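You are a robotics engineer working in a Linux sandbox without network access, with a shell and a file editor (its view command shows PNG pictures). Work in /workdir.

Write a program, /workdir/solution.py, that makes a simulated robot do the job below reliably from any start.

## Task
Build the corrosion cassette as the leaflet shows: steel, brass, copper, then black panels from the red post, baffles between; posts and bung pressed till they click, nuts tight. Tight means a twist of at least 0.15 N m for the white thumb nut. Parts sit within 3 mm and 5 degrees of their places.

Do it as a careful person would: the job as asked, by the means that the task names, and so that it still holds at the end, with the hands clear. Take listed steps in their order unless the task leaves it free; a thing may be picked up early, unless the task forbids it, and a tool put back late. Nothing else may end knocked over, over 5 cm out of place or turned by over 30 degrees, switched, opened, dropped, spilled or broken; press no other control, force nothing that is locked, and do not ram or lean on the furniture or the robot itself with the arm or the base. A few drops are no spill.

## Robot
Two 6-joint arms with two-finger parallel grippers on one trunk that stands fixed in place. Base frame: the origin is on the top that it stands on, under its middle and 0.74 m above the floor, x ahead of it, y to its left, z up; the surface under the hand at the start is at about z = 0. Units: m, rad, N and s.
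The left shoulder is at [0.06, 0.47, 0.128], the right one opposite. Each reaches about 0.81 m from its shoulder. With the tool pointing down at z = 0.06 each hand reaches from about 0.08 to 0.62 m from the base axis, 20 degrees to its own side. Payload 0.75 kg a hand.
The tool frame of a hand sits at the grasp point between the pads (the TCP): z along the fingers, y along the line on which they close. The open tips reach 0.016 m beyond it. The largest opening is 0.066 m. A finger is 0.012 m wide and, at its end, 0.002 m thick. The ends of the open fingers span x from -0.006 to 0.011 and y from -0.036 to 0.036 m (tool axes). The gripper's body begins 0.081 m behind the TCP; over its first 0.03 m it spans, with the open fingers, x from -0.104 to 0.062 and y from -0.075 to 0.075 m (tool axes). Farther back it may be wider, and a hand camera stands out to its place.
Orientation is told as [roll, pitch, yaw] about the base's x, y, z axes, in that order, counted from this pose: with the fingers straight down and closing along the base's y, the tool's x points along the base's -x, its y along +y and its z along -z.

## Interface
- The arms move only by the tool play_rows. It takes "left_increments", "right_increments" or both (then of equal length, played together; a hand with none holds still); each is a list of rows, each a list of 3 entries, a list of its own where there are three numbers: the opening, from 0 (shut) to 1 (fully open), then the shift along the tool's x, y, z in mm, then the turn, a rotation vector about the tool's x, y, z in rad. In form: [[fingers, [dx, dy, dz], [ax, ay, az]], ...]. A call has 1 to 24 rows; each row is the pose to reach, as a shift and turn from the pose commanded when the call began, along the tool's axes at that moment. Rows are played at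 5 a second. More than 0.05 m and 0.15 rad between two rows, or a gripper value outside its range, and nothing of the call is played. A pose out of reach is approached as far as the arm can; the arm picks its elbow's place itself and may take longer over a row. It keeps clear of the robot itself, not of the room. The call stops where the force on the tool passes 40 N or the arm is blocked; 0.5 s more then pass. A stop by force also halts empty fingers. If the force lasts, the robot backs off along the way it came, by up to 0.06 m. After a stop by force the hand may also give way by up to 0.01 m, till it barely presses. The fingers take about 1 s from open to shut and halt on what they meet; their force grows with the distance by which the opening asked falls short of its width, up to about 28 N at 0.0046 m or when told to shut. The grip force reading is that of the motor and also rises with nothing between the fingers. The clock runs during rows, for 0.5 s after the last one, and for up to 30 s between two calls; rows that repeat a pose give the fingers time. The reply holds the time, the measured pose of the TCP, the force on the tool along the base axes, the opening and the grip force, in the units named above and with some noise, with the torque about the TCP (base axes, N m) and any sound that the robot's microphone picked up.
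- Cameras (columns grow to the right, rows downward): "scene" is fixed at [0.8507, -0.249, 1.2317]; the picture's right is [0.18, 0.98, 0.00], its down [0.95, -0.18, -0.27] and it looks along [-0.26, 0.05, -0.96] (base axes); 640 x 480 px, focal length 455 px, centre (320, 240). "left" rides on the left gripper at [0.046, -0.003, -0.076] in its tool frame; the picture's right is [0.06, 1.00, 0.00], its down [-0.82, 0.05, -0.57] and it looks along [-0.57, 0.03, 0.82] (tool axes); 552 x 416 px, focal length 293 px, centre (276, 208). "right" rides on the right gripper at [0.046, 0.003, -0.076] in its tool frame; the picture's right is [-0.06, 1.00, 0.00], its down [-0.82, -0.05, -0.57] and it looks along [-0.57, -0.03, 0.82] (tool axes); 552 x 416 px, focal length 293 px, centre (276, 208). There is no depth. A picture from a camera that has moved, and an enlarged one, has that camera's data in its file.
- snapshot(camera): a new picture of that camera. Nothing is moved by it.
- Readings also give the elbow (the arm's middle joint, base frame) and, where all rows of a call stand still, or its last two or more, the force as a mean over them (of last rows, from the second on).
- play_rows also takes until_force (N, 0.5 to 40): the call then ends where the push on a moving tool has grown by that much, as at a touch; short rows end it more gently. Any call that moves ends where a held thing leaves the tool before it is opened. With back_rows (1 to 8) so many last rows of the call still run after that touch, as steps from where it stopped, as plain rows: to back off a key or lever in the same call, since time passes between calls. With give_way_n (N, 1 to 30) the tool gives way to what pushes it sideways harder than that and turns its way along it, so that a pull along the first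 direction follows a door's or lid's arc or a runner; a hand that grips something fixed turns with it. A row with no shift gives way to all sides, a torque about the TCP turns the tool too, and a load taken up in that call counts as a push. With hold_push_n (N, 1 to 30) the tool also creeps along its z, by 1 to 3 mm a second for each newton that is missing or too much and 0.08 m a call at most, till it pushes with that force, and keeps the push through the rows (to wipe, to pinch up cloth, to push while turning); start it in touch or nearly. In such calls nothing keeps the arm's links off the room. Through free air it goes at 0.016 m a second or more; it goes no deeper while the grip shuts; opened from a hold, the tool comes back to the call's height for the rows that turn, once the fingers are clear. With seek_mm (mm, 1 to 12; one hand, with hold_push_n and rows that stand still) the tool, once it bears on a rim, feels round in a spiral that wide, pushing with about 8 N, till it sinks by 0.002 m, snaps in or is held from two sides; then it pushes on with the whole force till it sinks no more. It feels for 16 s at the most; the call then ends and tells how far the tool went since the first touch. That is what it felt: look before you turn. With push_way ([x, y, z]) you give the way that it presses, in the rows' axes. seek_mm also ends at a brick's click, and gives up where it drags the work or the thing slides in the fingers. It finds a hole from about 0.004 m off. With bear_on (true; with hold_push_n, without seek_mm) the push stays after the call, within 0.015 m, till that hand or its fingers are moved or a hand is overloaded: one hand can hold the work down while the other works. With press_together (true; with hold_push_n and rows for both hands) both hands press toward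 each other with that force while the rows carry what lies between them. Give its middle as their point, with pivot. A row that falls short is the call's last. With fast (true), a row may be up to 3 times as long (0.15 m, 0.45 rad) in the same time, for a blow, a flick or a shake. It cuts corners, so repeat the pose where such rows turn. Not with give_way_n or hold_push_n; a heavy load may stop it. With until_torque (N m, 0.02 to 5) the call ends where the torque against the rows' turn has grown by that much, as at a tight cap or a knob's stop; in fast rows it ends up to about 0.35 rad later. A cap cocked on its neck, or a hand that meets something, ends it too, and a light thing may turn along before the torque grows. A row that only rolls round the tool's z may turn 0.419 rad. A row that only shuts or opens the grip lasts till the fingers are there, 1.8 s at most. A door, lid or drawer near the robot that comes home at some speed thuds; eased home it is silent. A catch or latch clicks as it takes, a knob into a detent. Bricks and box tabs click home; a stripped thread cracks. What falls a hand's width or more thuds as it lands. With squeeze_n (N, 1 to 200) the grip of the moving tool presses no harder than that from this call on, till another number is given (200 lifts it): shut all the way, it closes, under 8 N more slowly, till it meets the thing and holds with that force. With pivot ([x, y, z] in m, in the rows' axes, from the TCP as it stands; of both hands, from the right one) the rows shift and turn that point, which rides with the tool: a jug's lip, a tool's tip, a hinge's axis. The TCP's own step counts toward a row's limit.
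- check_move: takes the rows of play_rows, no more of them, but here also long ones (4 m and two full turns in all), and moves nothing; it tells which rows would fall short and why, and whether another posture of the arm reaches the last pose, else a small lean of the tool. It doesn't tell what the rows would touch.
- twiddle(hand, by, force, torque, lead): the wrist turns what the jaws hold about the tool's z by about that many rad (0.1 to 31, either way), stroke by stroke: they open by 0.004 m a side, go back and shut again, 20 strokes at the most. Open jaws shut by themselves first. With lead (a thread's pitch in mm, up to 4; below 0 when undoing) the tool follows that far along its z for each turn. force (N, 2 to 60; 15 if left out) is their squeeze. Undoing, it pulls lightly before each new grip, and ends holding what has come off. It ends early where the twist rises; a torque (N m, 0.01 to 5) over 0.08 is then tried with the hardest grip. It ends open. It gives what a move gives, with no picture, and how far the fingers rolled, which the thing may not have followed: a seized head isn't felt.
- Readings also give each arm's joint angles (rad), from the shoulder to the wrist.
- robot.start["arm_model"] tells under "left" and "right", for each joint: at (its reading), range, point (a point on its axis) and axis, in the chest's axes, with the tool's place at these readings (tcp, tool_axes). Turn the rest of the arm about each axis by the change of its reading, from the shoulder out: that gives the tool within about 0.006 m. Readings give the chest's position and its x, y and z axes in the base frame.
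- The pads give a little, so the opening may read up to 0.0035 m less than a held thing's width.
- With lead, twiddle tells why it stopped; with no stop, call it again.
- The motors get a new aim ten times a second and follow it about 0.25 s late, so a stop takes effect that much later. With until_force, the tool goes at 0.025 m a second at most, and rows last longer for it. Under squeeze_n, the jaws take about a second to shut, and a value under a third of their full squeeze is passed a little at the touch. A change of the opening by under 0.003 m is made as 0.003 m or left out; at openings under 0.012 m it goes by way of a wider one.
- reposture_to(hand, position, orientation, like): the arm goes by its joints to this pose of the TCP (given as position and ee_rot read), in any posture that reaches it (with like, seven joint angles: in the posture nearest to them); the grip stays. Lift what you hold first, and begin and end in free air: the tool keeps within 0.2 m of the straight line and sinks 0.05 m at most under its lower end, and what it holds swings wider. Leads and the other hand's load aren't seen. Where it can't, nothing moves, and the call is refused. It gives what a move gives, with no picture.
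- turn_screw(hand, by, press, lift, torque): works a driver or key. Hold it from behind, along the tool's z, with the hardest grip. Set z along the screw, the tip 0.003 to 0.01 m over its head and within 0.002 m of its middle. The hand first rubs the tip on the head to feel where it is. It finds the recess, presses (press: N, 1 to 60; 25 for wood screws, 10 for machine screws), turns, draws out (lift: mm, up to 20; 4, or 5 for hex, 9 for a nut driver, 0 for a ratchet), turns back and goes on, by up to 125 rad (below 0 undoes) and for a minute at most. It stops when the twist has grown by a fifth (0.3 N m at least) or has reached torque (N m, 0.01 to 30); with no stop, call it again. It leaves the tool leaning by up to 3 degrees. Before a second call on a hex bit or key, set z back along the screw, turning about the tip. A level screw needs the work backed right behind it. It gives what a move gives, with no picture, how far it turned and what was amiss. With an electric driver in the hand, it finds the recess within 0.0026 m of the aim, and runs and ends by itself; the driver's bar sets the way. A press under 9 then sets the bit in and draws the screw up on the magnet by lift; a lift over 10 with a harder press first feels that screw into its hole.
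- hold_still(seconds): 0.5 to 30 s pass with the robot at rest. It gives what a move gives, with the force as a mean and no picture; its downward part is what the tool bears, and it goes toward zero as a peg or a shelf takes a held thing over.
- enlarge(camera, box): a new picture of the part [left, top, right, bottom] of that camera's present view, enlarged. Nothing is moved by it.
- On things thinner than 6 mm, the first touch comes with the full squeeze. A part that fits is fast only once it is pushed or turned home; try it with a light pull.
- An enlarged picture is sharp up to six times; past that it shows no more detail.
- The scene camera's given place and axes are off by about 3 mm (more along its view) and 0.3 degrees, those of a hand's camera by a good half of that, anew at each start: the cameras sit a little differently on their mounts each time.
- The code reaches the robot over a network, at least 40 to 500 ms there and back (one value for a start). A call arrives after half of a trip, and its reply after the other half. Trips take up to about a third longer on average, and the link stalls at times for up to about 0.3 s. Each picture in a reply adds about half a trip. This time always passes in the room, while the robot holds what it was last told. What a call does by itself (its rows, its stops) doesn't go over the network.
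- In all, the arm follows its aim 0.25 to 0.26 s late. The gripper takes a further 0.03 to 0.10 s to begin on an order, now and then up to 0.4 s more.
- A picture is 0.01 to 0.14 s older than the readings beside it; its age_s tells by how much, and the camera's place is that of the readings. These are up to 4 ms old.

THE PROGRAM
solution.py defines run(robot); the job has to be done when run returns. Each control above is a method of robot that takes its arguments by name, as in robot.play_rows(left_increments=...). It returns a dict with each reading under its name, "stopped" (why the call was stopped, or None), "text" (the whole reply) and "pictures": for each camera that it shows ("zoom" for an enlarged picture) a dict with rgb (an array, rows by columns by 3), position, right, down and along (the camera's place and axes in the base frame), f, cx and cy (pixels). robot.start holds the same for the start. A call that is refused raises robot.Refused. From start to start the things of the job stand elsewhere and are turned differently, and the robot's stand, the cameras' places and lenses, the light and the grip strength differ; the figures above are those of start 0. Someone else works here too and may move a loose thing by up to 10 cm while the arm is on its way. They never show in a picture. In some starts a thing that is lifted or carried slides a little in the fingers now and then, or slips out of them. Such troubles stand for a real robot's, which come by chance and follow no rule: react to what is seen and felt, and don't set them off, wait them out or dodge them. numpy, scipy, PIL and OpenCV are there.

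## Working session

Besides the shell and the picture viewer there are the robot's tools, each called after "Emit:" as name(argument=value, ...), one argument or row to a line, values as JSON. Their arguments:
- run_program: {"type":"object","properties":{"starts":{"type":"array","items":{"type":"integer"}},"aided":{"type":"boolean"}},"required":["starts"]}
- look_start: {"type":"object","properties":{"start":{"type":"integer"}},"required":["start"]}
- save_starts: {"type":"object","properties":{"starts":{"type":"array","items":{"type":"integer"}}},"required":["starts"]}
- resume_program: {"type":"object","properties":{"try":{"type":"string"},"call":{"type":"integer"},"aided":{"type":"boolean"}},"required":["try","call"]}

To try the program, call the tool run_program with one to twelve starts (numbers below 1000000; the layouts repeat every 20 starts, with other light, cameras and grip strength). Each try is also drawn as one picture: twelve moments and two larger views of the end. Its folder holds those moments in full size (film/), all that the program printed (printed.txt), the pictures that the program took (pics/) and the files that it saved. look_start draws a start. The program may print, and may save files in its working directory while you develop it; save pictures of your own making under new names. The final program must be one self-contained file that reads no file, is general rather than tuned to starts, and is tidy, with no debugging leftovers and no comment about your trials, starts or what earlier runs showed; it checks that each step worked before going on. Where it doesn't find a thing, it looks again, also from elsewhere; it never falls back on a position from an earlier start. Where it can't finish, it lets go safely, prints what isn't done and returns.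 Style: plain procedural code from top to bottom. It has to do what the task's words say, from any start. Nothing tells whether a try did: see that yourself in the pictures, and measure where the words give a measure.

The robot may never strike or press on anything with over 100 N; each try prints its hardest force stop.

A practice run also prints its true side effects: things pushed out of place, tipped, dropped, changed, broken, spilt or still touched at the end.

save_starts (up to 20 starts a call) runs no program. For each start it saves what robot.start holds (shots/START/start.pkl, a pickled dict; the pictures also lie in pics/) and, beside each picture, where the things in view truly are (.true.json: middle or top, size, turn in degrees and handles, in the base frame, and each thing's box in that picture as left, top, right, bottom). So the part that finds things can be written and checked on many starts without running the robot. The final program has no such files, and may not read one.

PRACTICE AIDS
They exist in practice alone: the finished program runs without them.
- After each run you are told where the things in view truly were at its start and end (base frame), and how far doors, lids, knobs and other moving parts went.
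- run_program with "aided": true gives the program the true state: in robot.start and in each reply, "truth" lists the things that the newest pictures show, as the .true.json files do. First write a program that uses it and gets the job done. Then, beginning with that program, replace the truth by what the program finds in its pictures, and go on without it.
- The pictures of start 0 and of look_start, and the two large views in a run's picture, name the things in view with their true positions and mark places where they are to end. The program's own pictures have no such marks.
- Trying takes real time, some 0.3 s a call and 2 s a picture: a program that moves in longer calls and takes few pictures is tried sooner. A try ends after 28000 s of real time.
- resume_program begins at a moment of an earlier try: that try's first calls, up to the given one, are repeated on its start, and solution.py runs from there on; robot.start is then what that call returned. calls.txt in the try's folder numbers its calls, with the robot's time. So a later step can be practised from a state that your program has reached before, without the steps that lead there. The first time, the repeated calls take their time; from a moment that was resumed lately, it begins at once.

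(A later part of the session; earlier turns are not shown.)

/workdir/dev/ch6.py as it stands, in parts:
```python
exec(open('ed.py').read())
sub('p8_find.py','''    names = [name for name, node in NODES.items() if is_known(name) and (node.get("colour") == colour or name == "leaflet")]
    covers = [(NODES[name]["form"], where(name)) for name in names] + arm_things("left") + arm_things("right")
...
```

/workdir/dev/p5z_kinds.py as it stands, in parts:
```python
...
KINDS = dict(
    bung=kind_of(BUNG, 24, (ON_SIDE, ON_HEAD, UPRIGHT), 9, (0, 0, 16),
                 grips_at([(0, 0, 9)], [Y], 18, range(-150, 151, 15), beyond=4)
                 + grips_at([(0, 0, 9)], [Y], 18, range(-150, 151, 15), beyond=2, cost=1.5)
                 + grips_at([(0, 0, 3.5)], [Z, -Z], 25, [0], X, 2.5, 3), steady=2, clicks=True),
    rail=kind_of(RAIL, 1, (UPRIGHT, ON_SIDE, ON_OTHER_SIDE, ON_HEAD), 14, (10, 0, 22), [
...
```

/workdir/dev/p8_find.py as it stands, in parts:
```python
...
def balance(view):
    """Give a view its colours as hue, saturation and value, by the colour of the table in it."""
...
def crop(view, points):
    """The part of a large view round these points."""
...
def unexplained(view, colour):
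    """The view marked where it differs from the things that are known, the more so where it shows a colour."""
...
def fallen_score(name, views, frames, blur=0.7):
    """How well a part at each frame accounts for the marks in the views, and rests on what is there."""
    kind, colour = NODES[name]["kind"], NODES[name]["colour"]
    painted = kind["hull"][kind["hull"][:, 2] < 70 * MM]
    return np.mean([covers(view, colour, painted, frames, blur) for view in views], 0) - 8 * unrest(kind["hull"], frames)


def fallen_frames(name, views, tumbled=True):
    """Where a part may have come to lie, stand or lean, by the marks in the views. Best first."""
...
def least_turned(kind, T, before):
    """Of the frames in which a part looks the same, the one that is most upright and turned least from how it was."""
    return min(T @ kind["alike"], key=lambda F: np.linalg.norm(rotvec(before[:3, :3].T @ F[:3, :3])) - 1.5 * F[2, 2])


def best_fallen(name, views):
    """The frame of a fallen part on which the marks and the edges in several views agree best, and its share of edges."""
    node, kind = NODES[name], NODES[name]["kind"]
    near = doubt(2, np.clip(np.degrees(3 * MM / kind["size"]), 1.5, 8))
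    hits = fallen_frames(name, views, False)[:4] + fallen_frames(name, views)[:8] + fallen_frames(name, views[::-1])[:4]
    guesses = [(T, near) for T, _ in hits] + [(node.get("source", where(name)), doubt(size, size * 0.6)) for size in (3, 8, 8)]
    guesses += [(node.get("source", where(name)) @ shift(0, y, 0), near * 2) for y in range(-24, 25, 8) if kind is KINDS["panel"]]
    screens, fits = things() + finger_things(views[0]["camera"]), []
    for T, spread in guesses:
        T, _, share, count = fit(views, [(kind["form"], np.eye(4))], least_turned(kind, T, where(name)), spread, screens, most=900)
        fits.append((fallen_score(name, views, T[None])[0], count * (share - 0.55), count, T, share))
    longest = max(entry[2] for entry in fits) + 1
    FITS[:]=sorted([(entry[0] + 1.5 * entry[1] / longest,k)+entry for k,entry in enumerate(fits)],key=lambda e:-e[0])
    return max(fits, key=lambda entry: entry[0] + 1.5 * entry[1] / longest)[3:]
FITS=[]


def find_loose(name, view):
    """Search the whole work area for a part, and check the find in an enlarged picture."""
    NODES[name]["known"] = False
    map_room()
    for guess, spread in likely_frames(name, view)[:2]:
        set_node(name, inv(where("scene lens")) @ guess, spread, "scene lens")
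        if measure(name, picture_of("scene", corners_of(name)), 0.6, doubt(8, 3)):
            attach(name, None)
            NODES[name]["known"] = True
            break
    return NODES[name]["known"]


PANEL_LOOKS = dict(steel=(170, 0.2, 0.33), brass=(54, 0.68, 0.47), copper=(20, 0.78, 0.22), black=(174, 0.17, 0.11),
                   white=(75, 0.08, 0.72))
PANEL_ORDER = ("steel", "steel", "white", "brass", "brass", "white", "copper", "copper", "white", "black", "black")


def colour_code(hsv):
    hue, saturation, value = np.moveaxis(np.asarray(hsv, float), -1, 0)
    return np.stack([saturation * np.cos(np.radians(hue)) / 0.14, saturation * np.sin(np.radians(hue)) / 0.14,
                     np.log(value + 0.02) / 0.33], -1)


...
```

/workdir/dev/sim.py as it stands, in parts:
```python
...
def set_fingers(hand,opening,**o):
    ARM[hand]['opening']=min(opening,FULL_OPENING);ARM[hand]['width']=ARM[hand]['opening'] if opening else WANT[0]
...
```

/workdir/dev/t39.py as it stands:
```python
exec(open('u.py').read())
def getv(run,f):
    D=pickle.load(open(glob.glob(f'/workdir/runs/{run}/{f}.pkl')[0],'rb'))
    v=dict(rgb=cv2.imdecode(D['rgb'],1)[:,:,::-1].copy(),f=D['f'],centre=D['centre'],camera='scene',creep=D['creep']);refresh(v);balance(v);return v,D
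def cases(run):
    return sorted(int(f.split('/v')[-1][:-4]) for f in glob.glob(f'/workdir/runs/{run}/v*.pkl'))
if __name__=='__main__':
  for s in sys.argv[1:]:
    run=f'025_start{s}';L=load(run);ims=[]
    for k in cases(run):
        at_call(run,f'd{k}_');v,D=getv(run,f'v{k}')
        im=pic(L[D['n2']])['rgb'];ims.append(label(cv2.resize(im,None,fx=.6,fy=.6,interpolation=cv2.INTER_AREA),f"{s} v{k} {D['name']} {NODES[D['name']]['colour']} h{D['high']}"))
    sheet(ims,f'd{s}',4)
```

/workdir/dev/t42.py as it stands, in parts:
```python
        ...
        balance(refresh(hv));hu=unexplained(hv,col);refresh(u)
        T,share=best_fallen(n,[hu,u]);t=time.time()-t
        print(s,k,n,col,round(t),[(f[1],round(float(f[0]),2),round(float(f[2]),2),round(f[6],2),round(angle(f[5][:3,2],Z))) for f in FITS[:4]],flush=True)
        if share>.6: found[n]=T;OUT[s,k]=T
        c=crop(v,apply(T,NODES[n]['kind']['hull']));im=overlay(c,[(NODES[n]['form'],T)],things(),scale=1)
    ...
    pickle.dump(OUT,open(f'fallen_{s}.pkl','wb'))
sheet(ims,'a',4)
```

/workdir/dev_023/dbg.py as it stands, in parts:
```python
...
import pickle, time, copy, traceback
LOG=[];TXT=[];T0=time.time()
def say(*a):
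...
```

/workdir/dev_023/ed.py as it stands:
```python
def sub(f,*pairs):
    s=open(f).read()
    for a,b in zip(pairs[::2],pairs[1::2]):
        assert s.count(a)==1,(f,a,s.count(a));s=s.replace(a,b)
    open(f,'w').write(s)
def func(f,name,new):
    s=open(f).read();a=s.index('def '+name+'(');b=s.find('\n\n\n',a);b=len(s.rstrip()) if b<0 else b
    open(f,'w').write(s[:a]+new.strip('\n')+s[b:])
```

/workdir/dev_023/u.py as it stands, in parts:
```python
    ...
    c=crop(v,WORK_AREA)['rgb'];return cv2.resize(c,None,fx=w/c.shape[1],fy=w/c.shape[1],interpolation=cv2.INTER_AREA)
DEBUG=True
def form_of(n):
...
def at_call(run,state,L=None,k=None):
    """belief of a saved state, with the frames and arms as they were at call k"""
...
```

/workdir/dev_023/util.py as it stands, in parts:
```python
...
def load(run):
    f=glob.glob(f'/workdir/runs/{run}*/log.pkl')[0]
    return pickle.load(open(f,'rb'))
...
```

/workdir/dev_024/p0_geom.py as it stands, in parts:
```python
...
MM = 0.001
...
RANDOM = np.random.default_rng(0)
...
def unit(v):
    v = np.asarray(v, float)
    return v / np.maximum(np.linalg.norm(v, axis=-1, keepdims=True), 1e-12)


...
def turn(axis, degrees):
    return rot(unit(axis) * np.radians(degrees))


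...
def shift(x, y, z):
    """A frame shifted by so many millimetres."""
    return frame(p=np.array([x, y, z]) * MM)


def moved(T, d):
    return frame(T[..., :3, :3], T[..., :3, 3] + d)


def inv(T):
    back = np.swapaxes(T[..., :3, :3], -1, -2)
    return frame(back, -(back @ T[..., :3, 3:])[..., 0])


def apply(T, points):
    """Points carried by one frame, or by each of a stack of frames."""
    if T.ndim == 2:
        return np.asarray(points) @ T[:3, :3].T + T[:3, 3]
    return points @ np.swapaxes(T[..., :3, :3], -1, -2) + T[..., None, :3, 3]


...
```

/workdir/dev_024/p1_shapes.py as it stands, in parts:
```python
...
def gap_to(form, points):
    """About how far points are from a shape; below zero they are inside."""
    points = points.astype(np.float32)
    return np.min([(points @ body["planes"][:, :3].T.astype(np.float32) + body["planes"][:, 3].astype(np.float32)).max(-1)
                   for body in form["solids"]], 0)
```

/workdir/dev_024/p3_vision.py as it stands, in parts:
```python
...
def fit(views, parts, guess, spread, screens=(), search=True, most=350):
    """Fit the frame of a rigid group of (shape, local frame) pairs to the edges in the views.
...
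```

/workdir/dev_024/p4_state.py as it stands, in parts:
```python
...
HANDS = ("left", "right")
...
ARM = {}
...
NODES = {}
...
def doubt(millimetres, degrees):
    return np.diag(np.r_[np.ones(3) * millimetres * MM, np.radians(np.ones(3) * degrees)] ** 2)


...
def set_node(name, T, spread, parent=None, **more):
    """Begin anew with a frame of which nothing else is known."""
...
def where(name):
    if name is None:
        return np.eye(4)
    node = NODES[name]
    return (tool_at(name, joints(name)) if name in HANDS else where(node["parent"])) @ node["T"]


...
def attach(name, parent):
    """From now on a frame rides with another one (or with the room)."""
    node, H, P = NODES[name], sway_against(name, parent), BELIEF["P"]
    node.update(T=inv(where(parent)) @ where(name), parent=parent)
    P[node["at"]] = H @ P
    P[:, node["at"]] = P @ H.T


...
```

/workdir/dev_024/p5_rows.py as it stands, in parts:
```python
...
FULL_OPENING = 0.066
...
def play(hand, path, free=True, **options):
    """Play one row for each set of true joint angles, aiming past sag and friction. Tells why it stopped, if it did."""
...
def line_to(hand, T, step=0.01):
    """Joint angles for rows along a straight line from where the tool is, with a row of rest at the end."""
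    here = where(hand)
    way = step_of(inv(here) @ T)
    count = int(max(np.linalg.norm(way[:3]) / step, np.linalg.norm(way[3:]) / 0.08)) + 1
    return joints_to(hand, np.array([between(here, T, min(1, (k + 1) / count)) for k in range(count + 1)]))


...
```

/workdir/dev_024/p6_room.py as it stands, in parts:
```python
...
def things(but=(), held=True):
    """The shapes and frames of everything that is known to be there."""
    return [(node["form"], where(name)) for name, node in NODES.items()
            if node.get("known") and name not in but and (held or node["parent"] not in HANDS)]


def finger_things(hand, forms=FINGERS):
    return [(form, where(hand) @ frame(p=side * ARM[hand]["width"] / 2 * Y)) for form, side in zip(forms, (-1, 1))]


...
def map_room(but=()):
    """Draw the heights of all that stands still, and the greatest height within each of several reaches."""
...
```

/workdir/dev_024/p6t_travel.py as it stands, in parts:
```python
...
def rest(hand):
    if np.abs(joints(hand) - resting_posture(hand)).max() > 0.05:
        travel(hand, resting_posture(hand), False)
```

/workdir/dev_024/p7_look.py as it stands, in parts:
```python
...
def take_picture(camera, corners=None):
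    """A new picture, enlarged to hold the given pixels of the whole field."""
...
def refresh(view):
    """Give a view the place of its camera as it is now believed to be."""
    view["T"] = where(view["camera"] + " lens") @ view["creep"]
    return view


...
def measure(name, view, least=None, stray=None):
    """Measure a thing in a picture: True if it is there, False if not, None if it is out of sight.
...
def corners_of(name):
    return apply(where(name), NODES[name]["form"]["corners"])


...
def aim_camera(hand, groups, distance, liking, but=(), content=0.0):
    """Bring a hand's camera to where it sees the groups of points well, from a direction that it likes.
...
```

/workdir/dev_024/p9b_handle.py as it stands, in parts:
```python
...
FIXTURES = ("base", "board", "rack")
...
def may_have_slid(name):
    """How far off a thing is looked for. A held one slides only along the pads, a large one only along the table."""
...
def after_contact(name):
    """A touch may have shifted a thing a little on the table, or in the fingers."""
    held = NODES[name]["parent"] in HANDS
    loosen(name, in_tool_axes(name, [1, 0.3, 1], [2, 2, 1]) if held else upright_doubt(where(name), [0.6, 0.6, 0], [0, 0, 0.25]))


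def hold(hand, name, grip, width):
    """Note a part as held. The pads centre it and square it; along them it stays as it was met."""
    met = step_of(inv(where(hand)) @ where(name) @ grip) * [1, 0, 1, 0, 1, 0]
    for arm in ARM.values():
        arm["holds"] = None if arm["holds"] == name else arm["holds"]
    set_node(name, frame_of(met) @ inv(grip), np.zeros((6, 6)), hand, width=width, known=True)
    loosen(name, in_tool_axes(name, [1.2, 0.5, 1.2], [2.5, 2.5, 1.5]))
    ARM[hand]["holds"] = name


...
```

View /workdir/pics/a.png

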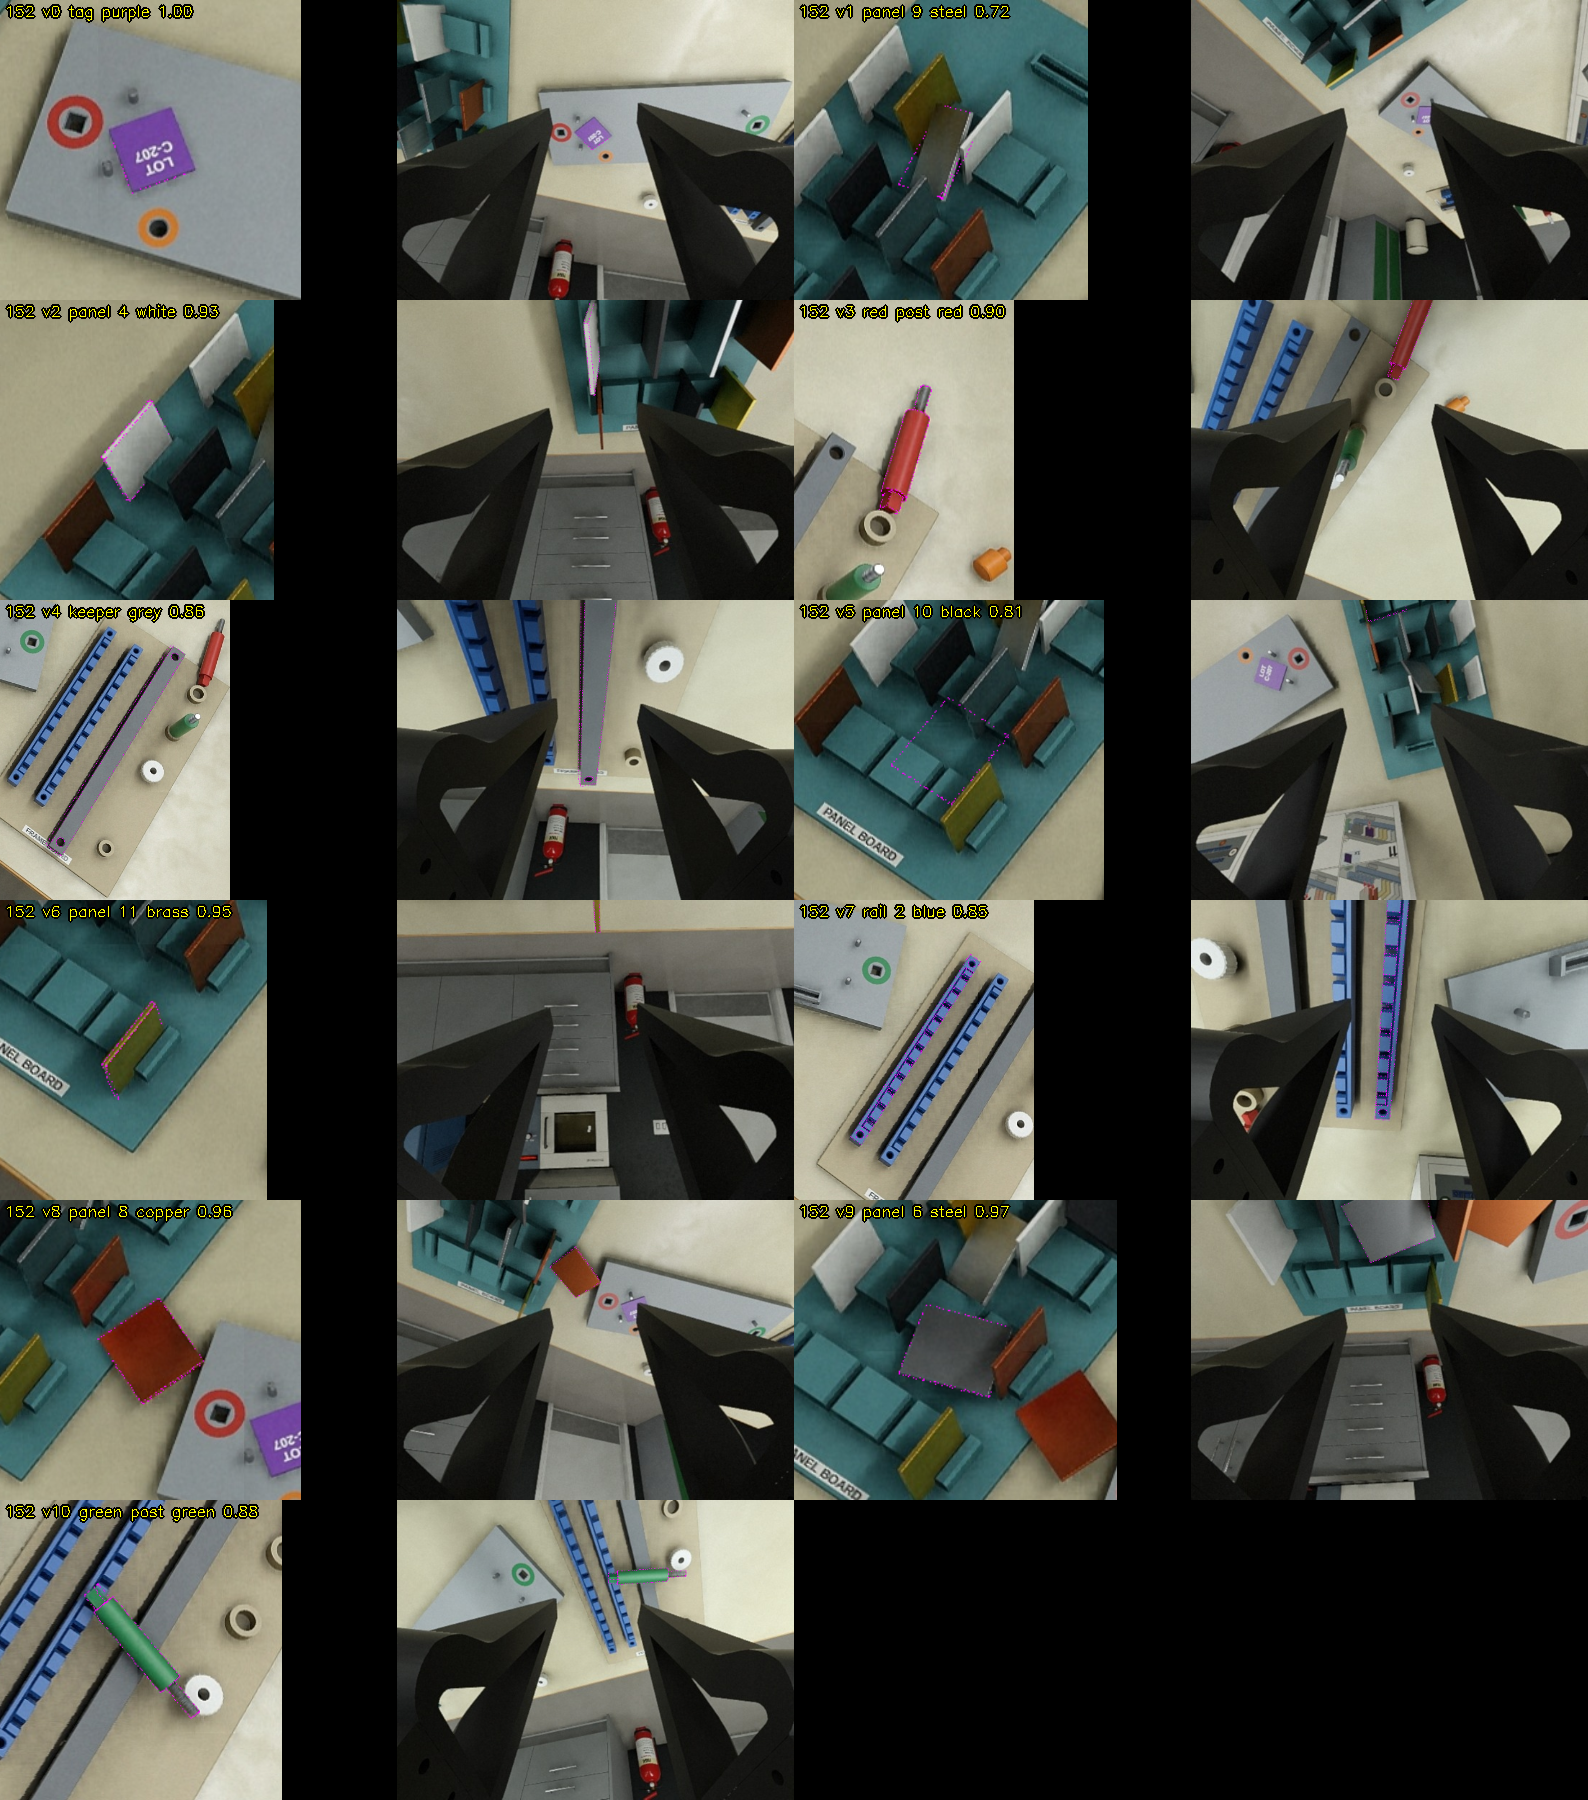

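```bash
cd /workdir/dev; cat > ch7.py <<'E'
exec(open('ed.py').read())
func('p8_find.py','best_fallen','''def best_fallen(name, views):
    """The frame of a fallen part on which the marks and the edges in two views agree best, and its score."""
    kind, source = NODES[name]["kind"], NODES[name].get("source", where(name))
    near = doubt(2, np.clip(np.degrees(3 * MM / kind["size"]), 1.5, 8))
    hits = fallen_frames(name, views, False)[:4] + fallen_frames(name, views)[:8] + fallen_frames(name, views[::-1])[:4]
    guesses = [(T, near) for T, _ in hits] + [(source, doubt(size, size * 0.6)) for size in (3, 8, 8)]
    guesses += [(source @ shift(0, y, 0), 2 * near) for y in range(-24, 25, 8) if kind is KINDS["panel"]]
    screens, fits = things() + finger_things(views[0]["camera"]), []
    for T, spread in guesses:
        T, _, share, count = fit(views, [(kind["form"], np.eye(4))], least_turned(kind, T, where(name)), spread, screens, most=900)
        usual = 0.08 * (np.abs(T[2, :3]).max() > 0.995)
        fits.append((T, fallen_score(name, views, T[None])[0] + usual, share, count))
    frames, scores, shares, counts = (np.array(column) for column in zip(*fits))
    seen = counts / (np.percentile(counts, 90) + 1)
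    scores += (shares - 0.6) * (np.minimum(2.5 * seen, 1) + np.minimum(seen, 1))
    FITS[:]=sorted([(scores[k],k,fits[k][1],0,counts[k],frames[k],shares[k]) for k in range(len(fits))],key=lambda e:-e[0])
    return scores.max(), frames[scores.argmax()]


def search_round(name, view, points):
    """Search where the scene view shows some points, and from another side with a free hand's camera."""
    node, spot = NODES[name], points.mean(0)
    above = unexplained(crop(view, points), node["colour"])
    sight_line, side = unit(view["T"][:3, 3] - spot), turn(Z, RANDOM.uniform(0, 360)) @ X
    for hand in sorted(HANDS, key=lambda hand: np.linalg.norm(ARM[hand]["shoulder"] - spot)):
        if ARM[hand]["holds"]:
            continue
        set_fingers(hand, FULL_OPENING)
        if aim_camera(hand, [points], max(0.2, 1.8 * node["kind"]["size"]),
                      lambda ways: 6 * np.abs(ways @ sight_line - 0.72) + 3 * np.abs(ways[:, 2] - 0.75) + ways @ side):
            close = take_picture(hand)
            for fixture in FIXTURES:
                measure(fixture, close, stray=may_have_slid(fixture))
            balance(refresh(close))
            score, T = best_fallen(name, [unexplained(close, node["colour"]), refresh(above)])
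            rest(hand)
            return score, T
    return best_fallen(name, [above, above])


def find_fallen(name, view):
    """Search for a part that has fallen or been moved: first where the scene view suggests, then where it came from."""
    node, kind = NODES[name], NODES[name]["kind"]
    map_room()
    hits = fallen_frames(name, [unexplained(refresh(view), node["colour"])])
    hits.sort(key=lambda hit: 0.6 * np.linalg.norm((hit[0] - where(name))[:2, 3]) - hit[1])
    frames = [T for T, _ in hits[:1]] + [node.get("source", where(name))] + [T for T, _ in hits[1:]]
    tried, best = [], (0.5, None)
    for points in (apply(T, kind["hull"]) for T in frames):
        if best[0] < 0.9 and len(tried) < 4 and all(np.linalg.norm(points.mean(0) - spot) > 0.04 for spot in tried):
            tried.append(points.mean(0))
            best = max(best, search_round(name, view, points), key=lambda pair: pair[0])
    if best[1] is not None:
        set_node(name, best[1], doubt(1.2, 3), known=True)
''')
sub('p9d_run.py','            find_loose(name, view)','            find_fallen(name, view)')
sub('p9b_handle.py','''        hold(hand, name, grip, width)
        play(hand, line_to(hand, moved(where(hand), 0.035''','''        NODES[name]["source"] = where(name)
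        hold(hand, name, grip, width)
        play(hand, line_to(hand, moved(where(hand), 0.035''')
sub('t42.py','T,share=best_fallen','share,T=best_fallen')
sub('t42.py','if share>.6','if share>.7')
E
python3 ch7.py; rm -f ../pics/a.png; python3 t42.py 146 | grep -v spot; cat s4.txt
```

```text
L0 bun[14]L30>0R45>45 rai[10]L15R38>45 rai[4]L30>30 pan[0]R30>30 pan[3]R30>30 pan[3]R30>30 pan[4]R30>30 pan[4]R30>30 pan[5]R30>30b.6 pan[7]R30L28>45 pan[7]R30L34>45 pan[8]R15L59>60 pan[7]R30L18>45 pan[7]R30L25>45 pos[6]L60R59>30 pos[0]L15>15 kee[5]L45>45 nut[6]L15>15R15>15!r15/140! nut[1]L45>45!l30/120! tag[14]R30L16>34b.5  75 s
L1 bun[12]L15>15R45>45 rai[11]L32R23>30 rai[7]L30R22>30 pan[0]R0>0 pan[3]R15>15 pan[3]R15>15 pan[3]R15>15 pan[3]R30>30 pan[4]R15>15 pan[8]R15>15b.6 pan[8]R30L49>60 pan[8]R15L39>60 pan[8]R30L41>60 pan[8]R30L29>45 pos[6]L60R27>30 pos[1]L45>45 kee[7]L30R8>30 nut[6]L15>15R30>30!r0/180! nut[1]L45>45!l45/70! tag[5]R41>41  56 s
L2 bun[14]R30>0R45>45 rai[7]L30R20>30 rai[7]L45>45b.6 pan[0]R0>0 pan[2]R0>0 pan[2]R0>0 pan[2]R0>0 pan[2]R0>0 pan[3]R15>15 pan[3]R15>15 pan[3]R15>15 pan[4]R30>30 pan[5]R30>30 pan[12]R15L29R55>45 pos[6]L60R17>30 pos[0]L30>30 kee[7]L45R36>30 nut[7]L15>15R15>15!r0/180! nut[1]L45>45!l30/90! tag[3]R26>26  51 s
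L3 bun[22]L45>45L30>30R45>45 rai[3]R30>30 rai[7]L30R14>30 pan[0]R0>0 pan[2]R0>0 pan[2]R0>0 pan[2]R0>0 pan[2]R0>0 pan[2]R15>15 pan[2]R0>0 pan[3]R0>0 pan[6]R0>0 pan[8]R15L44>60 pan[7]R30L50>60 pos[6]L60R47>30 pos[1]L45>45 kee[7]L45R17>30 nut[6]L30>30R15>15!r0/180! nut[1]L45>45!l30/60! tag[1]R15>15  77 s
L4 bun[15]L30>30R45>45 rai[10]L15>15b.5 rai[3]L30>30 pan[0]R30>30 pan[3]R30>30 pan[3]R30>30 pan[3]R30>30 pan[4]R30>30 pan[4]R60>60 pan[4]R45>45 pan[6]R30>30b.6 pan[4]R60>60 pan[7]R45>45 pan[7]R30L53>60 pos[6]L60R46>30 pos[0]L0>0 kee[3]L30>30 nut[6]L15>15R30>30!r30/90! nut[1]L45>45!l0/180! tag[6]R45L39>19  52 s
L5 bun[13]L30>30R45>45 rai[4]L15>15 rai[9]L49>45 pan[1]R30>30 pan[4]R30>30 pan[3]R45>45 pan[3]R60>60 pan[4]R45>45 pan[3]R60>60 pan[5]R45>45 pan[7]R30L55>45 pan[7]R30L44>45 pan[7]R30L45>45 pan[7]R30L27>60 pos[6]L60R69>30 pos[0]L0>0 kee[3]L30>30 nut[3]L60>60!r30/80! nut[0]L0>0!l0/180! tag[6]R45L20>19  48 s
L6 bun[14]L30>0R45>45 rai[4]L30>30 rai[3]L30>30 pan[0]R15>15 pan[3]R15>15 pan[2]R30>30 pan[3]R15>15 pan[4]R30>30 pan[3]R60>60 pan[5]R45>45 pan[7]R30L28>45 pan[7]R15L29>60 pan[7]R30L77>45 pan[7]R30L34>45 pos[5]L45>45 pos[0]L15>15 kee[3]L30>30 nut[2]L60>60!r0/180! nut[1]L15>15!l0/180! tag[5]R41>41  45 s
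L7 bun[15]L30>30R45>45 rai[4]L30>30 rai[3]L30>30 pan[0]R15>15 pan[2]R15>15 pan[3]R15>15 pan[3]R30>30 pan[4]R30>30 pan[4]R60>60 pan[5]R45>45 pan[7]R30L45>45 pan[7]R15L54>60 pan[7]R30L40>45 pan[7]R30L45>45 pos[6]L60R30>30 pos[0]L0>0 kee[3]L30>30 nut[2]L60>60!r0/180! nut[1]L15>15!l0/180! tag[7]R45L16>19  47 s
L8 bun[24]L60b.5>30R45>45 rai[9]L15R29>45 rai[4]L45>45 pan[0]R30>30 pan[3]R30>30 pan[3]R30>30 pan[4]R30>30 pan[4]R30>30 pan[8]R30>30b.6 pan[11]R30L20>45 pan[8]R30L20>45 pan[8]R15L31>60 pan[7]R30L42>45 pan[7]R30L55>45 pos[6]L60R72>30 pos[0]L30>30 kee[7]L45>45 nut[7]L15>15R15>15!r30/130! nut[1]L30>30!l30/110! tag[14]R0L54>86  52 s
L9 bun[13]L0>45R45>45 rai[10]L15R34>45 rai[3]L45>45 pan[0]R15>15 pan[2]R30>30 pan[2]R30>30 pan[3]R30>30 pan[3]R30>30 pan[4]R30>30 pan[4]R45>45 pan[7]R30L53>45 pan[7]R15L47>60 pan[7]R30L35>45 pan[7]R30L44>45 pos[6]L60R41>30 pos[0]L15>15 kee[5]L45>45 nut[6]L15>15R15>15!r15/150! nut[1]L15>15!l30/120! tag[10]R45L42>26b.6  58 s
L10 bun[13]L30>30R45>45 rai[6]L45>45 rai[4]L30>30 pan[0]R15>15 pan[2]R0>0 pan[2]R0>0 pan[3]R15>15 pan[3]R15>15 pan[3]R30>30 pan[2]R30>30 pan[3]R30>30 pan[4]R30>30 pan[5]R60>60 pan[7]R30L35>45 pos[6]L60R62>30 pos[0]L15>15 kee[3]L45>45 nut[6]L15>15R15>15!r0/180! nut[1]L15>15!l30/140! tag[6]R41>41  51 s
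L11 bun[14]L30>0R45>45 rai[9]L15R37>45 rai[20]L37R83L81>45 pan[0]R15>15 pan[2]R15>15 pan[2]R15>15 pan[2]R15>15 pan[3]R15>15 pan[3]R30>30 pan[4]R30>30 pan[5]R30>30 pan[8]R15L24>60 pan[7]R30L38>45 pan[8]R15L51>60 pos[6]L60R55>30 pos[0]L15>15 kee[3]L45>45 nut[6]L15>15R15>15!r0/180! nut[1]L15>15!l30/130! tag[8]R41>41b.6  58 s
L12 bun[14]L30>30R45>45 rai[12]L0R105L90>45 rai[3]L30>30 pan[1]R30>30 pan[3]R30>30 pan[3]R30>30 pan[3]R60>60 pan[4]R45>45 pan[4]R60>60 pan[4]R45>45 pan[12]R30L26R55>45 pan[8]R30L49>45 pan[8]R30L62>45 pan[7]R30L56>60 pos[6]L60R56>30 pos[0]L15>15 kee[4]L30>30 nut[6]L15>15R30>30!r30/90! nut[1]L15>15!l15/150! tag[7]R45L48>19  62 sTraceback (most recent call last):
  File "/workdir/dev/t42.py", line 19, in <module>
    share,T=best_fallen(n,[hu,u]);t=time.time()-t
            ~~~~~~~~~~~^^^^^^^^^^
  File "/workdir/dev/p8_find.py", line 320, in best_fallen
    FITS[:]=sorted([(scores[k],k,fits[k][1],0,counts[k],frames[k],shares[k]) for k in range(len(fits))],key=lambda e:-e[0])
    ^^^^
NameError: name 'FITS' is not defined. Did you mean: 'TILTS'?
```

```bash
cd /workdir/dev; cat > ch8.py <<'E'
exec(open('ed.py').read())
sub('p8_find.py','''        set_node(name, best[1], doubt(1.2, 3), known=True)
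''','''        set_node(name, inv(where("scene lens")) @ best[1], doubt(1.2, 3), "scene lens", known=True)
        attach(name, None)
''')
sub('u.py','DEBUG=True','DEBUG=True;FITS=[]')
sub('dbg.py','LOG=[];TXT=[];','FITS=[];LOG=[];TXT=[];')
E
python3 ch8.py; rm -f ../pics/a.png; python3 t42.py 146 | grep -v spot
```

```text
146 0 tag purple 11 [(8, 1.15, 0.51, np.float64(0.93), 1), (5, 1.12, 0.51, np.float64(0.92), 1), (12, 1.12, 0.5, np.float64(0.91), 2), (0, 1.09, 0.51, np.float64(0.91), 1)]
146 1 panel 9 steel 14 [(5, 1.09, 0.34, np.float64(0.98), 58), (9, 0.44, 0.31, np.float64(0.69), 67), (14, 0.29, 0.22, np.float64(0.64), 49), (10, 0.27, 0.26, np.float64(0.6), 91)]
146 2 panel 4 white 14 [(18, 1.04, 0.31, np.float64(0.97), 0), (17, 1.04, 0.31, np.float64(0.97), 0), (1, 1.01, 0.31, np.float64(0.96), 1), (16, 0.99, 0.31, np.float64(0.95), 0)]
146 3 red post red 14 [(0, 0.92, 0.32, np.float64(0.94), 92), (9, 0.92, 0.32, np.float64(0.93), 92), (14, 0.88, 0.25, np.float64(0.96), 92), (4, 0.88, 0.29, np.float64(0.93), 92)]
146 4 panel 10 black 15 [(13, 0.55, 0.28, np.float64(0.74), 54), (12, 0.32, 0.22, np.float64(0.66), 26), (0, 0.31, 0.31, np.float64(0.0), 90), (1, 0.31, 0.31, np.float64(0.0), 90)]
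146 5 panel 11 brass 10 [(22, 0.87, 0.25, np.float64(0.92), 2), (16, 0.87, 0.25, np.float64(0.91), 1), (17, 0.86, 0.25, np.float64(0.91), 1), (18, 0.84, 0.25, np.float64(0.9), 1)]
146 6 rail 2 blue 19 [(16, 0.81, 0.32, np.float64(0.87), 1), (14, 0.81, 0.32, np.float64(0.86), 2), (0, 0.79, 0.33, np.float64(0.85), 1), (18, 0.78, 0.32, np.float64(0.85), 1)]
146 7 panel 8 copper 13 [(0, 1.22, 0.62, np.float64(0.9), 88), (5, 1.22, 0.61, np.float64(0.91), 92), (13, 1.21, 0.61, np.float64(0.9), 88), (12, 1.19, 0.62, np.float64(0.9), 92)]
146 8 panel 6 steel 13 [(16, 0.84, 0.2, np.float64(1.0), 2), (17, 0.84, 0.18, np.float64(1.0), 2), (23, 0.82, 0.18, np.float64(1.0), 2), (18, 0.77, 0.19, np.float64(0.96), 2)]
146 9 green post green 14 [(1, 0.78, 0.29, np.float64(0.85), 92), (8, 0.64, 0.24, np.float64(0.8), 87), (12, 0.29, 0.29, np.float64(0.6), 57), (0, 0.24, 0.32, np.float64(0.56), 88)]
```

View /workdir/pics/a.png

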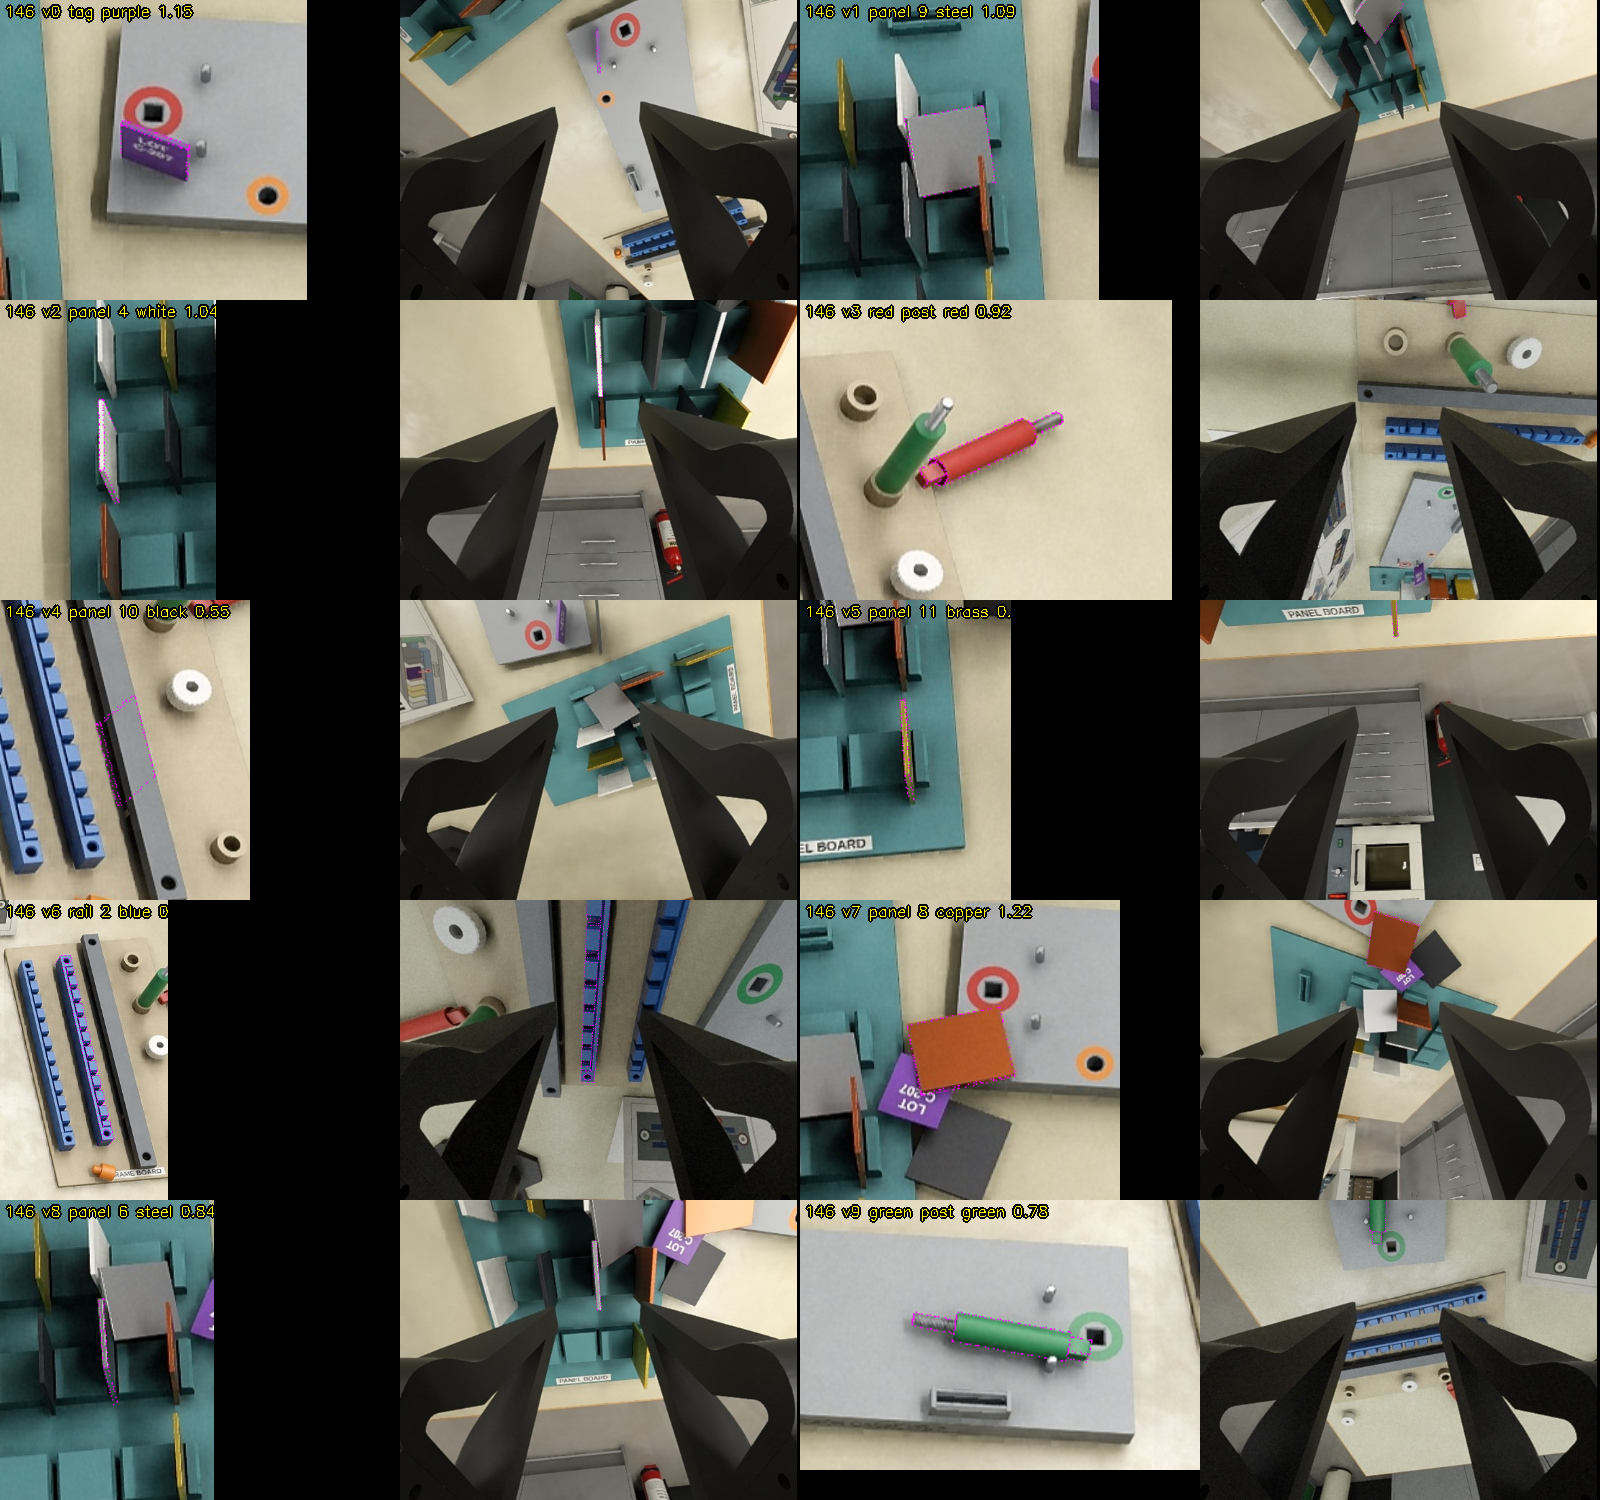

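```bash
cd /workdir/dev; sed -i "s/round(f\[6\],2)/round(float(f[6]),2)/; s/sheet(ims,'a',4)/sheet(ims,'f'+s,4)/" t42.py; (python3 t42.py 140 | grep -v spot) ; (python3 t42.py 157 | grep -v spot); tail -7 s4.txt
```

```text
140 0 tag purple 9 [(4, 1.04, 0.52, 0.91, 22), (5, 1.01, 0.53, 0.89, 22), (12, 0.97, 0.52, 0.87, 22), (13, 0.96, 0.52, 0.86, 22)]
140 1 panel 9 steel 11 [(12, 0.71, 0.1, 0.9, 7), (14, 0.51, 0.16, 0.77, 81), (13, 0.32, 0.17, 0.68, 64), (0, 0.31, 0.31, 0.0, 90)]
140 2 red post red 14 [(7, 0.98, 0.48, 0.85, 88), (0, 0.95, 0.43, 0.87, 88), (12, 0.9, 0.4, 0.85, 88), (6, 0.87, 0.36, 0.86, 88)]
140 3 keeper grey 15 [(16, 0.68, 0.14, 0.88, 1), (18, 0.67, 0.14, 0.87, 1), (17, 0.65, 0.14, 0.86, 1), (3, 0.57, 0.15, 0.82, 0)]
140 4 panel 11 brass 9 [(18, 0.37, 0.09, 0.77, 3), (0, 0.32, 0.32, 0.0, 90), (1, 0.32, 0.32, 0.0, 90), (2, 0.32, 0.32, 0.0, 90)]
140 5 rail 2 blue 16 [(6, 0.73, 0.34, 0.97, 179), (14, 0.73, 0.34, 0.97, 180), (16, 0.73, 0.36, 0.81, 1), (0, 0.72, 0.35, 0.81, 1)]
140 6 green post green 12 [(2, 0.89, 0.39, 0.86, 1), (12, 0.86, 0.36, 0.87, 1), (5, 0.86, 0.37, 0.86, 0), (0, 0.84, 0.34, 0.86, 0)]
157 0 tag purple 8 [(0, 1.17, 0.48, 0.95, 1), (14, 1.08, 0.48, 0.91, 2), (1, 1.0, 0.48, 0.87, 1), (4, 0.96, 0.46, 0.85, 1)]
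157 1 panel 9 steel 11 [(12, 0.82, 0.33, 0.85, 72), (13, 0.81, 0.33, 0.84, 70), (4, 0.74, 0.26, 0.93, 83), (6, 0.47, 0.17, 0.75, 36)]
157 2 panel 4 white 13 [(12, 0.9, 0.33, 0.89, 70), (0, 0.86, 0.32, 0.87, 110), (4, 0.34, 0.22, 0.67, 69), (3, 0.31, 0.31, 0.0, 90)]
157 3 red post red 14 [(7, 0.83, 0.28, 0.88, 96), (1, 0.82, 0.27, 0.88, 97), (15, 0.81, 0.27, 0.87, 96), (13, 0.78, 0.27, 0.85, 96)]
157 4 keeper grey 17 [(0, 0.73, 0.14, 0.93, 1), (3, 0.73, 0.14, 0.93, 1), (16, 0.72, 0.13, 0.93, 0), (18, 0.66, 0.13, 0.9, 1)]
157 5 panel 10 black 13 [(4, 1.1, 0.45, 0.92, 70), (12, 1.09, 0.45, 0.92, 70), (15, 0.89, 0.48, 0.85, 77), (14, 0.45, 0.36, 0.66, 86)]
157 6 rail 2 blue 19 [(18, 0.68, 0.32, 0.79, 2), (17, 0.68, 0.32, 0.79, 2), (4, 0.68, 0.34, 0.97, 179), (0, 0.67, 0.34, 0.96, 179)]
157 7 panel 8 copper 10 [(12, 1.19, 0.41, 0.99, 78), (13, 1.19, 0.43, 0.98, 77), (14, 1.09, 0.43, 0.93, 64), (18, 0.39, 0.21, 0.78, 2)]
157 8 panel 6 steel 12 [(21, 0.98, 0.25, 0.97, 5), (17, 0.77, 0.24, 0.87, 6), (22, 0.74, 0.26, 0.88, 5), (18, 0.71, 0.15, 0.9, 6)]
157 9 green post green 13 [(13, 0.87, 0.31, 0.88, 86), (5, 0.86, 0.34, 0.86, 90), (0, 0.85, 0.41, 0.83, 90), (6, 0.85, 0.31, 0.87, 85)]
L13 bun[13]L45>45R45>45 rai[5]L45>45 rai[3]L30>30 pan[0]R30>30 pan[3]R30>30 pan[3]R30>30 pan[5]R30>30 pan[7]R45>45 pan[7]R15L39>60 pan[7]R15L52>60 pan[7]R30L46>45 pan[7]R30L48>45 pan[7]R30L50>45 pan[7]R30L47>45 pos[6]L60R40>30 pos[0]L15>15 kee[4]L45>45 nut[8]L60>60b.6!r30/120! nut[1]L15>15!l30/130! tag[10]R45L28>26b.6  53 s
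L14 bun[12]L45>45 rai[4]L30>30 rai[3]L30>30 pan[0]R30>30 pan[3]R30>30 pan[3]R30>30 pan[3]R30>30 pan[3]R30>30 pan[4]R30>30 pan[3]R45>45 pan[4]R30>30 pan[3]R60>60 pan[4]R60>60 pan[5]R60>60 pos[6]L60R49>30 pos[0]L0>0 kee[2]L30>30 nut[6]L60>60b.6!r30/110! nut[1]L0>0!l0/180! tag[6]R45L24>19  40 s
L15 bun[14]L45>45R45>45 rai[10]L15R33>45 rai[3]L45>45 pan[0]R15>15 pan[2]R0>0 pan[2]R0>0 pan[2]R15>15 pan[3]R15>15 pan[3]R30>30 pan[2]R15>15 pan[3]R15>15 pan[3]R30>30 pan[3]R30>30 pan[4]R30>30 pos[6]L60R49>30 pos[0]L15>15 kee[3]L45>45 nut[6]L0>0R15>15!r0/180! nut[1]L15>15!l30/120! tag[6]R41>41  58 s
L16 bun[18]L30b.6>15R45>45 rai[10]L15R62>45 rai[4]L45>45 pan[0]R0>0 pan[3]R15>15 pan[2]R0>0 pan[2]R0>0 pan[3]R15>15 pan[2]R15>15 pan[2]R30>30 pan[3]R30>30 pan[4]R30>30 pan[7]R30L44>45 pan[7]R15L46>60 pos[6]L60R30>30 pos[0]L30>30 kee[7]L45R33>30 nut[5]L15>15R15>15!r0/180! nut[1]L30>30!l30/90! tag[4]R26>26  58 s
L17 bun[13]L45>45R60>30 rai[4]L30>30 rai[3]L30>30 pan[0]R30>30 pan[3]R30>30 pan[3]R30>30 pan[4]R30>30 pan[4]R45>45 pan[6]R45>45 pan[5]R45>45 pan[7]R30L42>45 pan[7]R60L44>15 pan[7]R30L51>45 pan[7]R30L74>45 pos[6]L60R43>30 pos[0]L0>0 kee[3]L30>30 nut[3]L60>60!r30/140! nut[1]L15>15!l0/180! tag[7]R45L54>19  47 s
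L18 bun[13]L47>45R45>45 rai[7]L30>30b.6 rai[3]L30>30 pan[0]R0>0 pan[2]R0>0 pan[2]R0>0 pan[2]R15>15 pan[2]R30>30 pan[2]R30>30 pan[3]R30>30 pan[4]R30>30 pan[5]R30>30 pan[7]R30L30>45 pan[7]R30L49>45 pos[6]L60R40>30 pos[0]L15>15 kee[2]L45>45 nut[5]L60>60b.5!r0/180! nut[1]L15>15!l15/140! tag[4]R34>34  44 s
L19 bun[14]L45>0R45>45 rai[11]L15R36>45 rai[22]L46b.6R61L98>30 pan[0]R30>30 pan[3]R30>30 pan[3]R30>30 pan[4]R30>30 pan[5]R45>45 pan[7]R15L45R36L0>45 pan[7]R15L37>60 pan[7]R30L33>45 pan[7]R30L21>45 pan[7]R30L19>45 pan[7]R30L55>45 pos[6]L60R66>30 pos[0]L15>15 kee[4]L30>30 nut[8]L15>15R15>15!r30/120! nut[1]L15>15!l30/130! tag[10]R45L33>26b.6  58 s
```

```bash
cd /workdir/dev; cat > t43.py <<'E'
# collect fallen poses relative to the nearest fixture
exec(open('t39.py').read().split("if __name__")[0])
R=[]
for s in ('140','146','152','157'):
    run=f'025_start{s}';L=load(run)
    for (_,k),T in pickle.load(open(f'fallen_{s}.pkl','rb')).items():
        at_call(run,f'd{k}_');v,D=getv(run,f'v{k}');n=D['name']
        for f in FIXTURES: after_contact(f);measure(f,crop(v,corners_of(f)),0.5,may_have_slid(f))
        p=apply(T,NODES[n]['kind']['middle']);f=min(FIXTURES,key=lambda f:gap_to(NODES[f]['form'],apply(inv(where(f)),p[None]))[0])
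        R.append((s,k,n,f,inv(where(f))@T,D['high']));print(s,k,n,f,D['high'],np.round(apply(inv(where(f)),p)*1e3),np.round(T[2,:3],2))
pickle.dump(R,open('fallen_rel.pkl','wb'))
E
python3 t42.py 152 >/dev/null; python3 t43.py
```

```text
140 0 tag rack 0 [ 30. 153.  33.] [0.37 0.02 0.93]
140 1 panel 9 base 1 [-51. -18.  47.] [-0.12 -0.02  0.99]
140 2 red post board 0 [-121.  -15.   35.] [1.   0.07 0.03]
140 5 rail 2 board 0 [ -3. -48.  16.] [-0.    0.02 -1.  ]
140 6 green post board 1 [-36. -49.  81.] [-0.01  0.01  1.  ]
146 0 tag base 1 [-145.  -35.   39.] [-0.02  0.01  1.  ]
146 1 panel 9 rack 1 [43. 44. 35.] [0.71 0.47 0.53]
146 2 panel 4 rack 0 [-63.  -2.  37.] [0.01 0.   1.  ]
146 3 red post board 0 [-82. 126.   9.] [-0.01  1.   -0.04]
146 5 panel 11 rack 0 [ 63. -77.  37.] [-0.01  0.03  1.  ]
146 6 rail 2 board 0 [ -3. -39.  18.] [ 0.   -0.02  1.  ]
146 7 panel 8 base 1 [-165.  -46.   21.] [-1.   -0.06  0.04]
146 8 panel 6 rack 0 [20.  6. 36.] [ 0.01 -0.03  1.  ]
146 9 green post base 1 [88. -7. 27.] [-0.01  1.   -0.03]
152 0 tag base 1 [-98.  -4.  18.] [ 0.02 -1.    0.02]
152 2 panel 4 rack 0 [-65. -10.  37.] [ 0.09 -0.01  1.  ]
152 3 red post board 0 [-187.   42.   11.] [ 0.5   0.86 -0.13]
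152 4 keeper board 0 [ 3.  1. 19.] [0.01 0.03 1.  ]
152 6 panel 11 rack 0 [ 66. -86.  36.] [-0.02  0.01  1.  ]
152 7 rail 2 board 0 [ -0. -84.  17.] [-0.01 -0.01  1.  ]
152 8 panel 8 rack 1 [113. -14.  12.] [-0.98  0.12  0.14]
152 9 panel 6 rack 0 [ 25. -17.  21.] [-1.   -0.02 -0.02]
152 10 green post board 1 [ 8.  1. 36.] [ 0.81 -0.58 -0.03]
157 0 tag base 1 [-134.    7.   38.] [-0.02  0.01  1.  ]
157 1 panel 9 rack 1 [ 89. 159.  18.] [0.95 0.1  0.31]
157 2 panel 4 rack 0 [-96.  -7.  13.] [-0.94 -0.01  0.34]
157 3 red post board 0 [-185.   32.    8.] [-0.99 -0.08 -0.11]
157 4 keeper board 0 [-2.  0. 20.] [-0.    0.01  1.  ]
157 5 panel 10 base 1 [-188.  -25.   12.] [-0.94  0.01  0.35]
157 7 panel 8 rack 1 [ 59. 135.  27.] [ 0.91 -0.36  0.21]
157 8 panel 6 rack 0 [ 23. -12.  37.] [-0.09  0.    1.  ]
157 9 green post board 1 [  74. -119.   13.] [ 0.5  -0.86  0.07]
```

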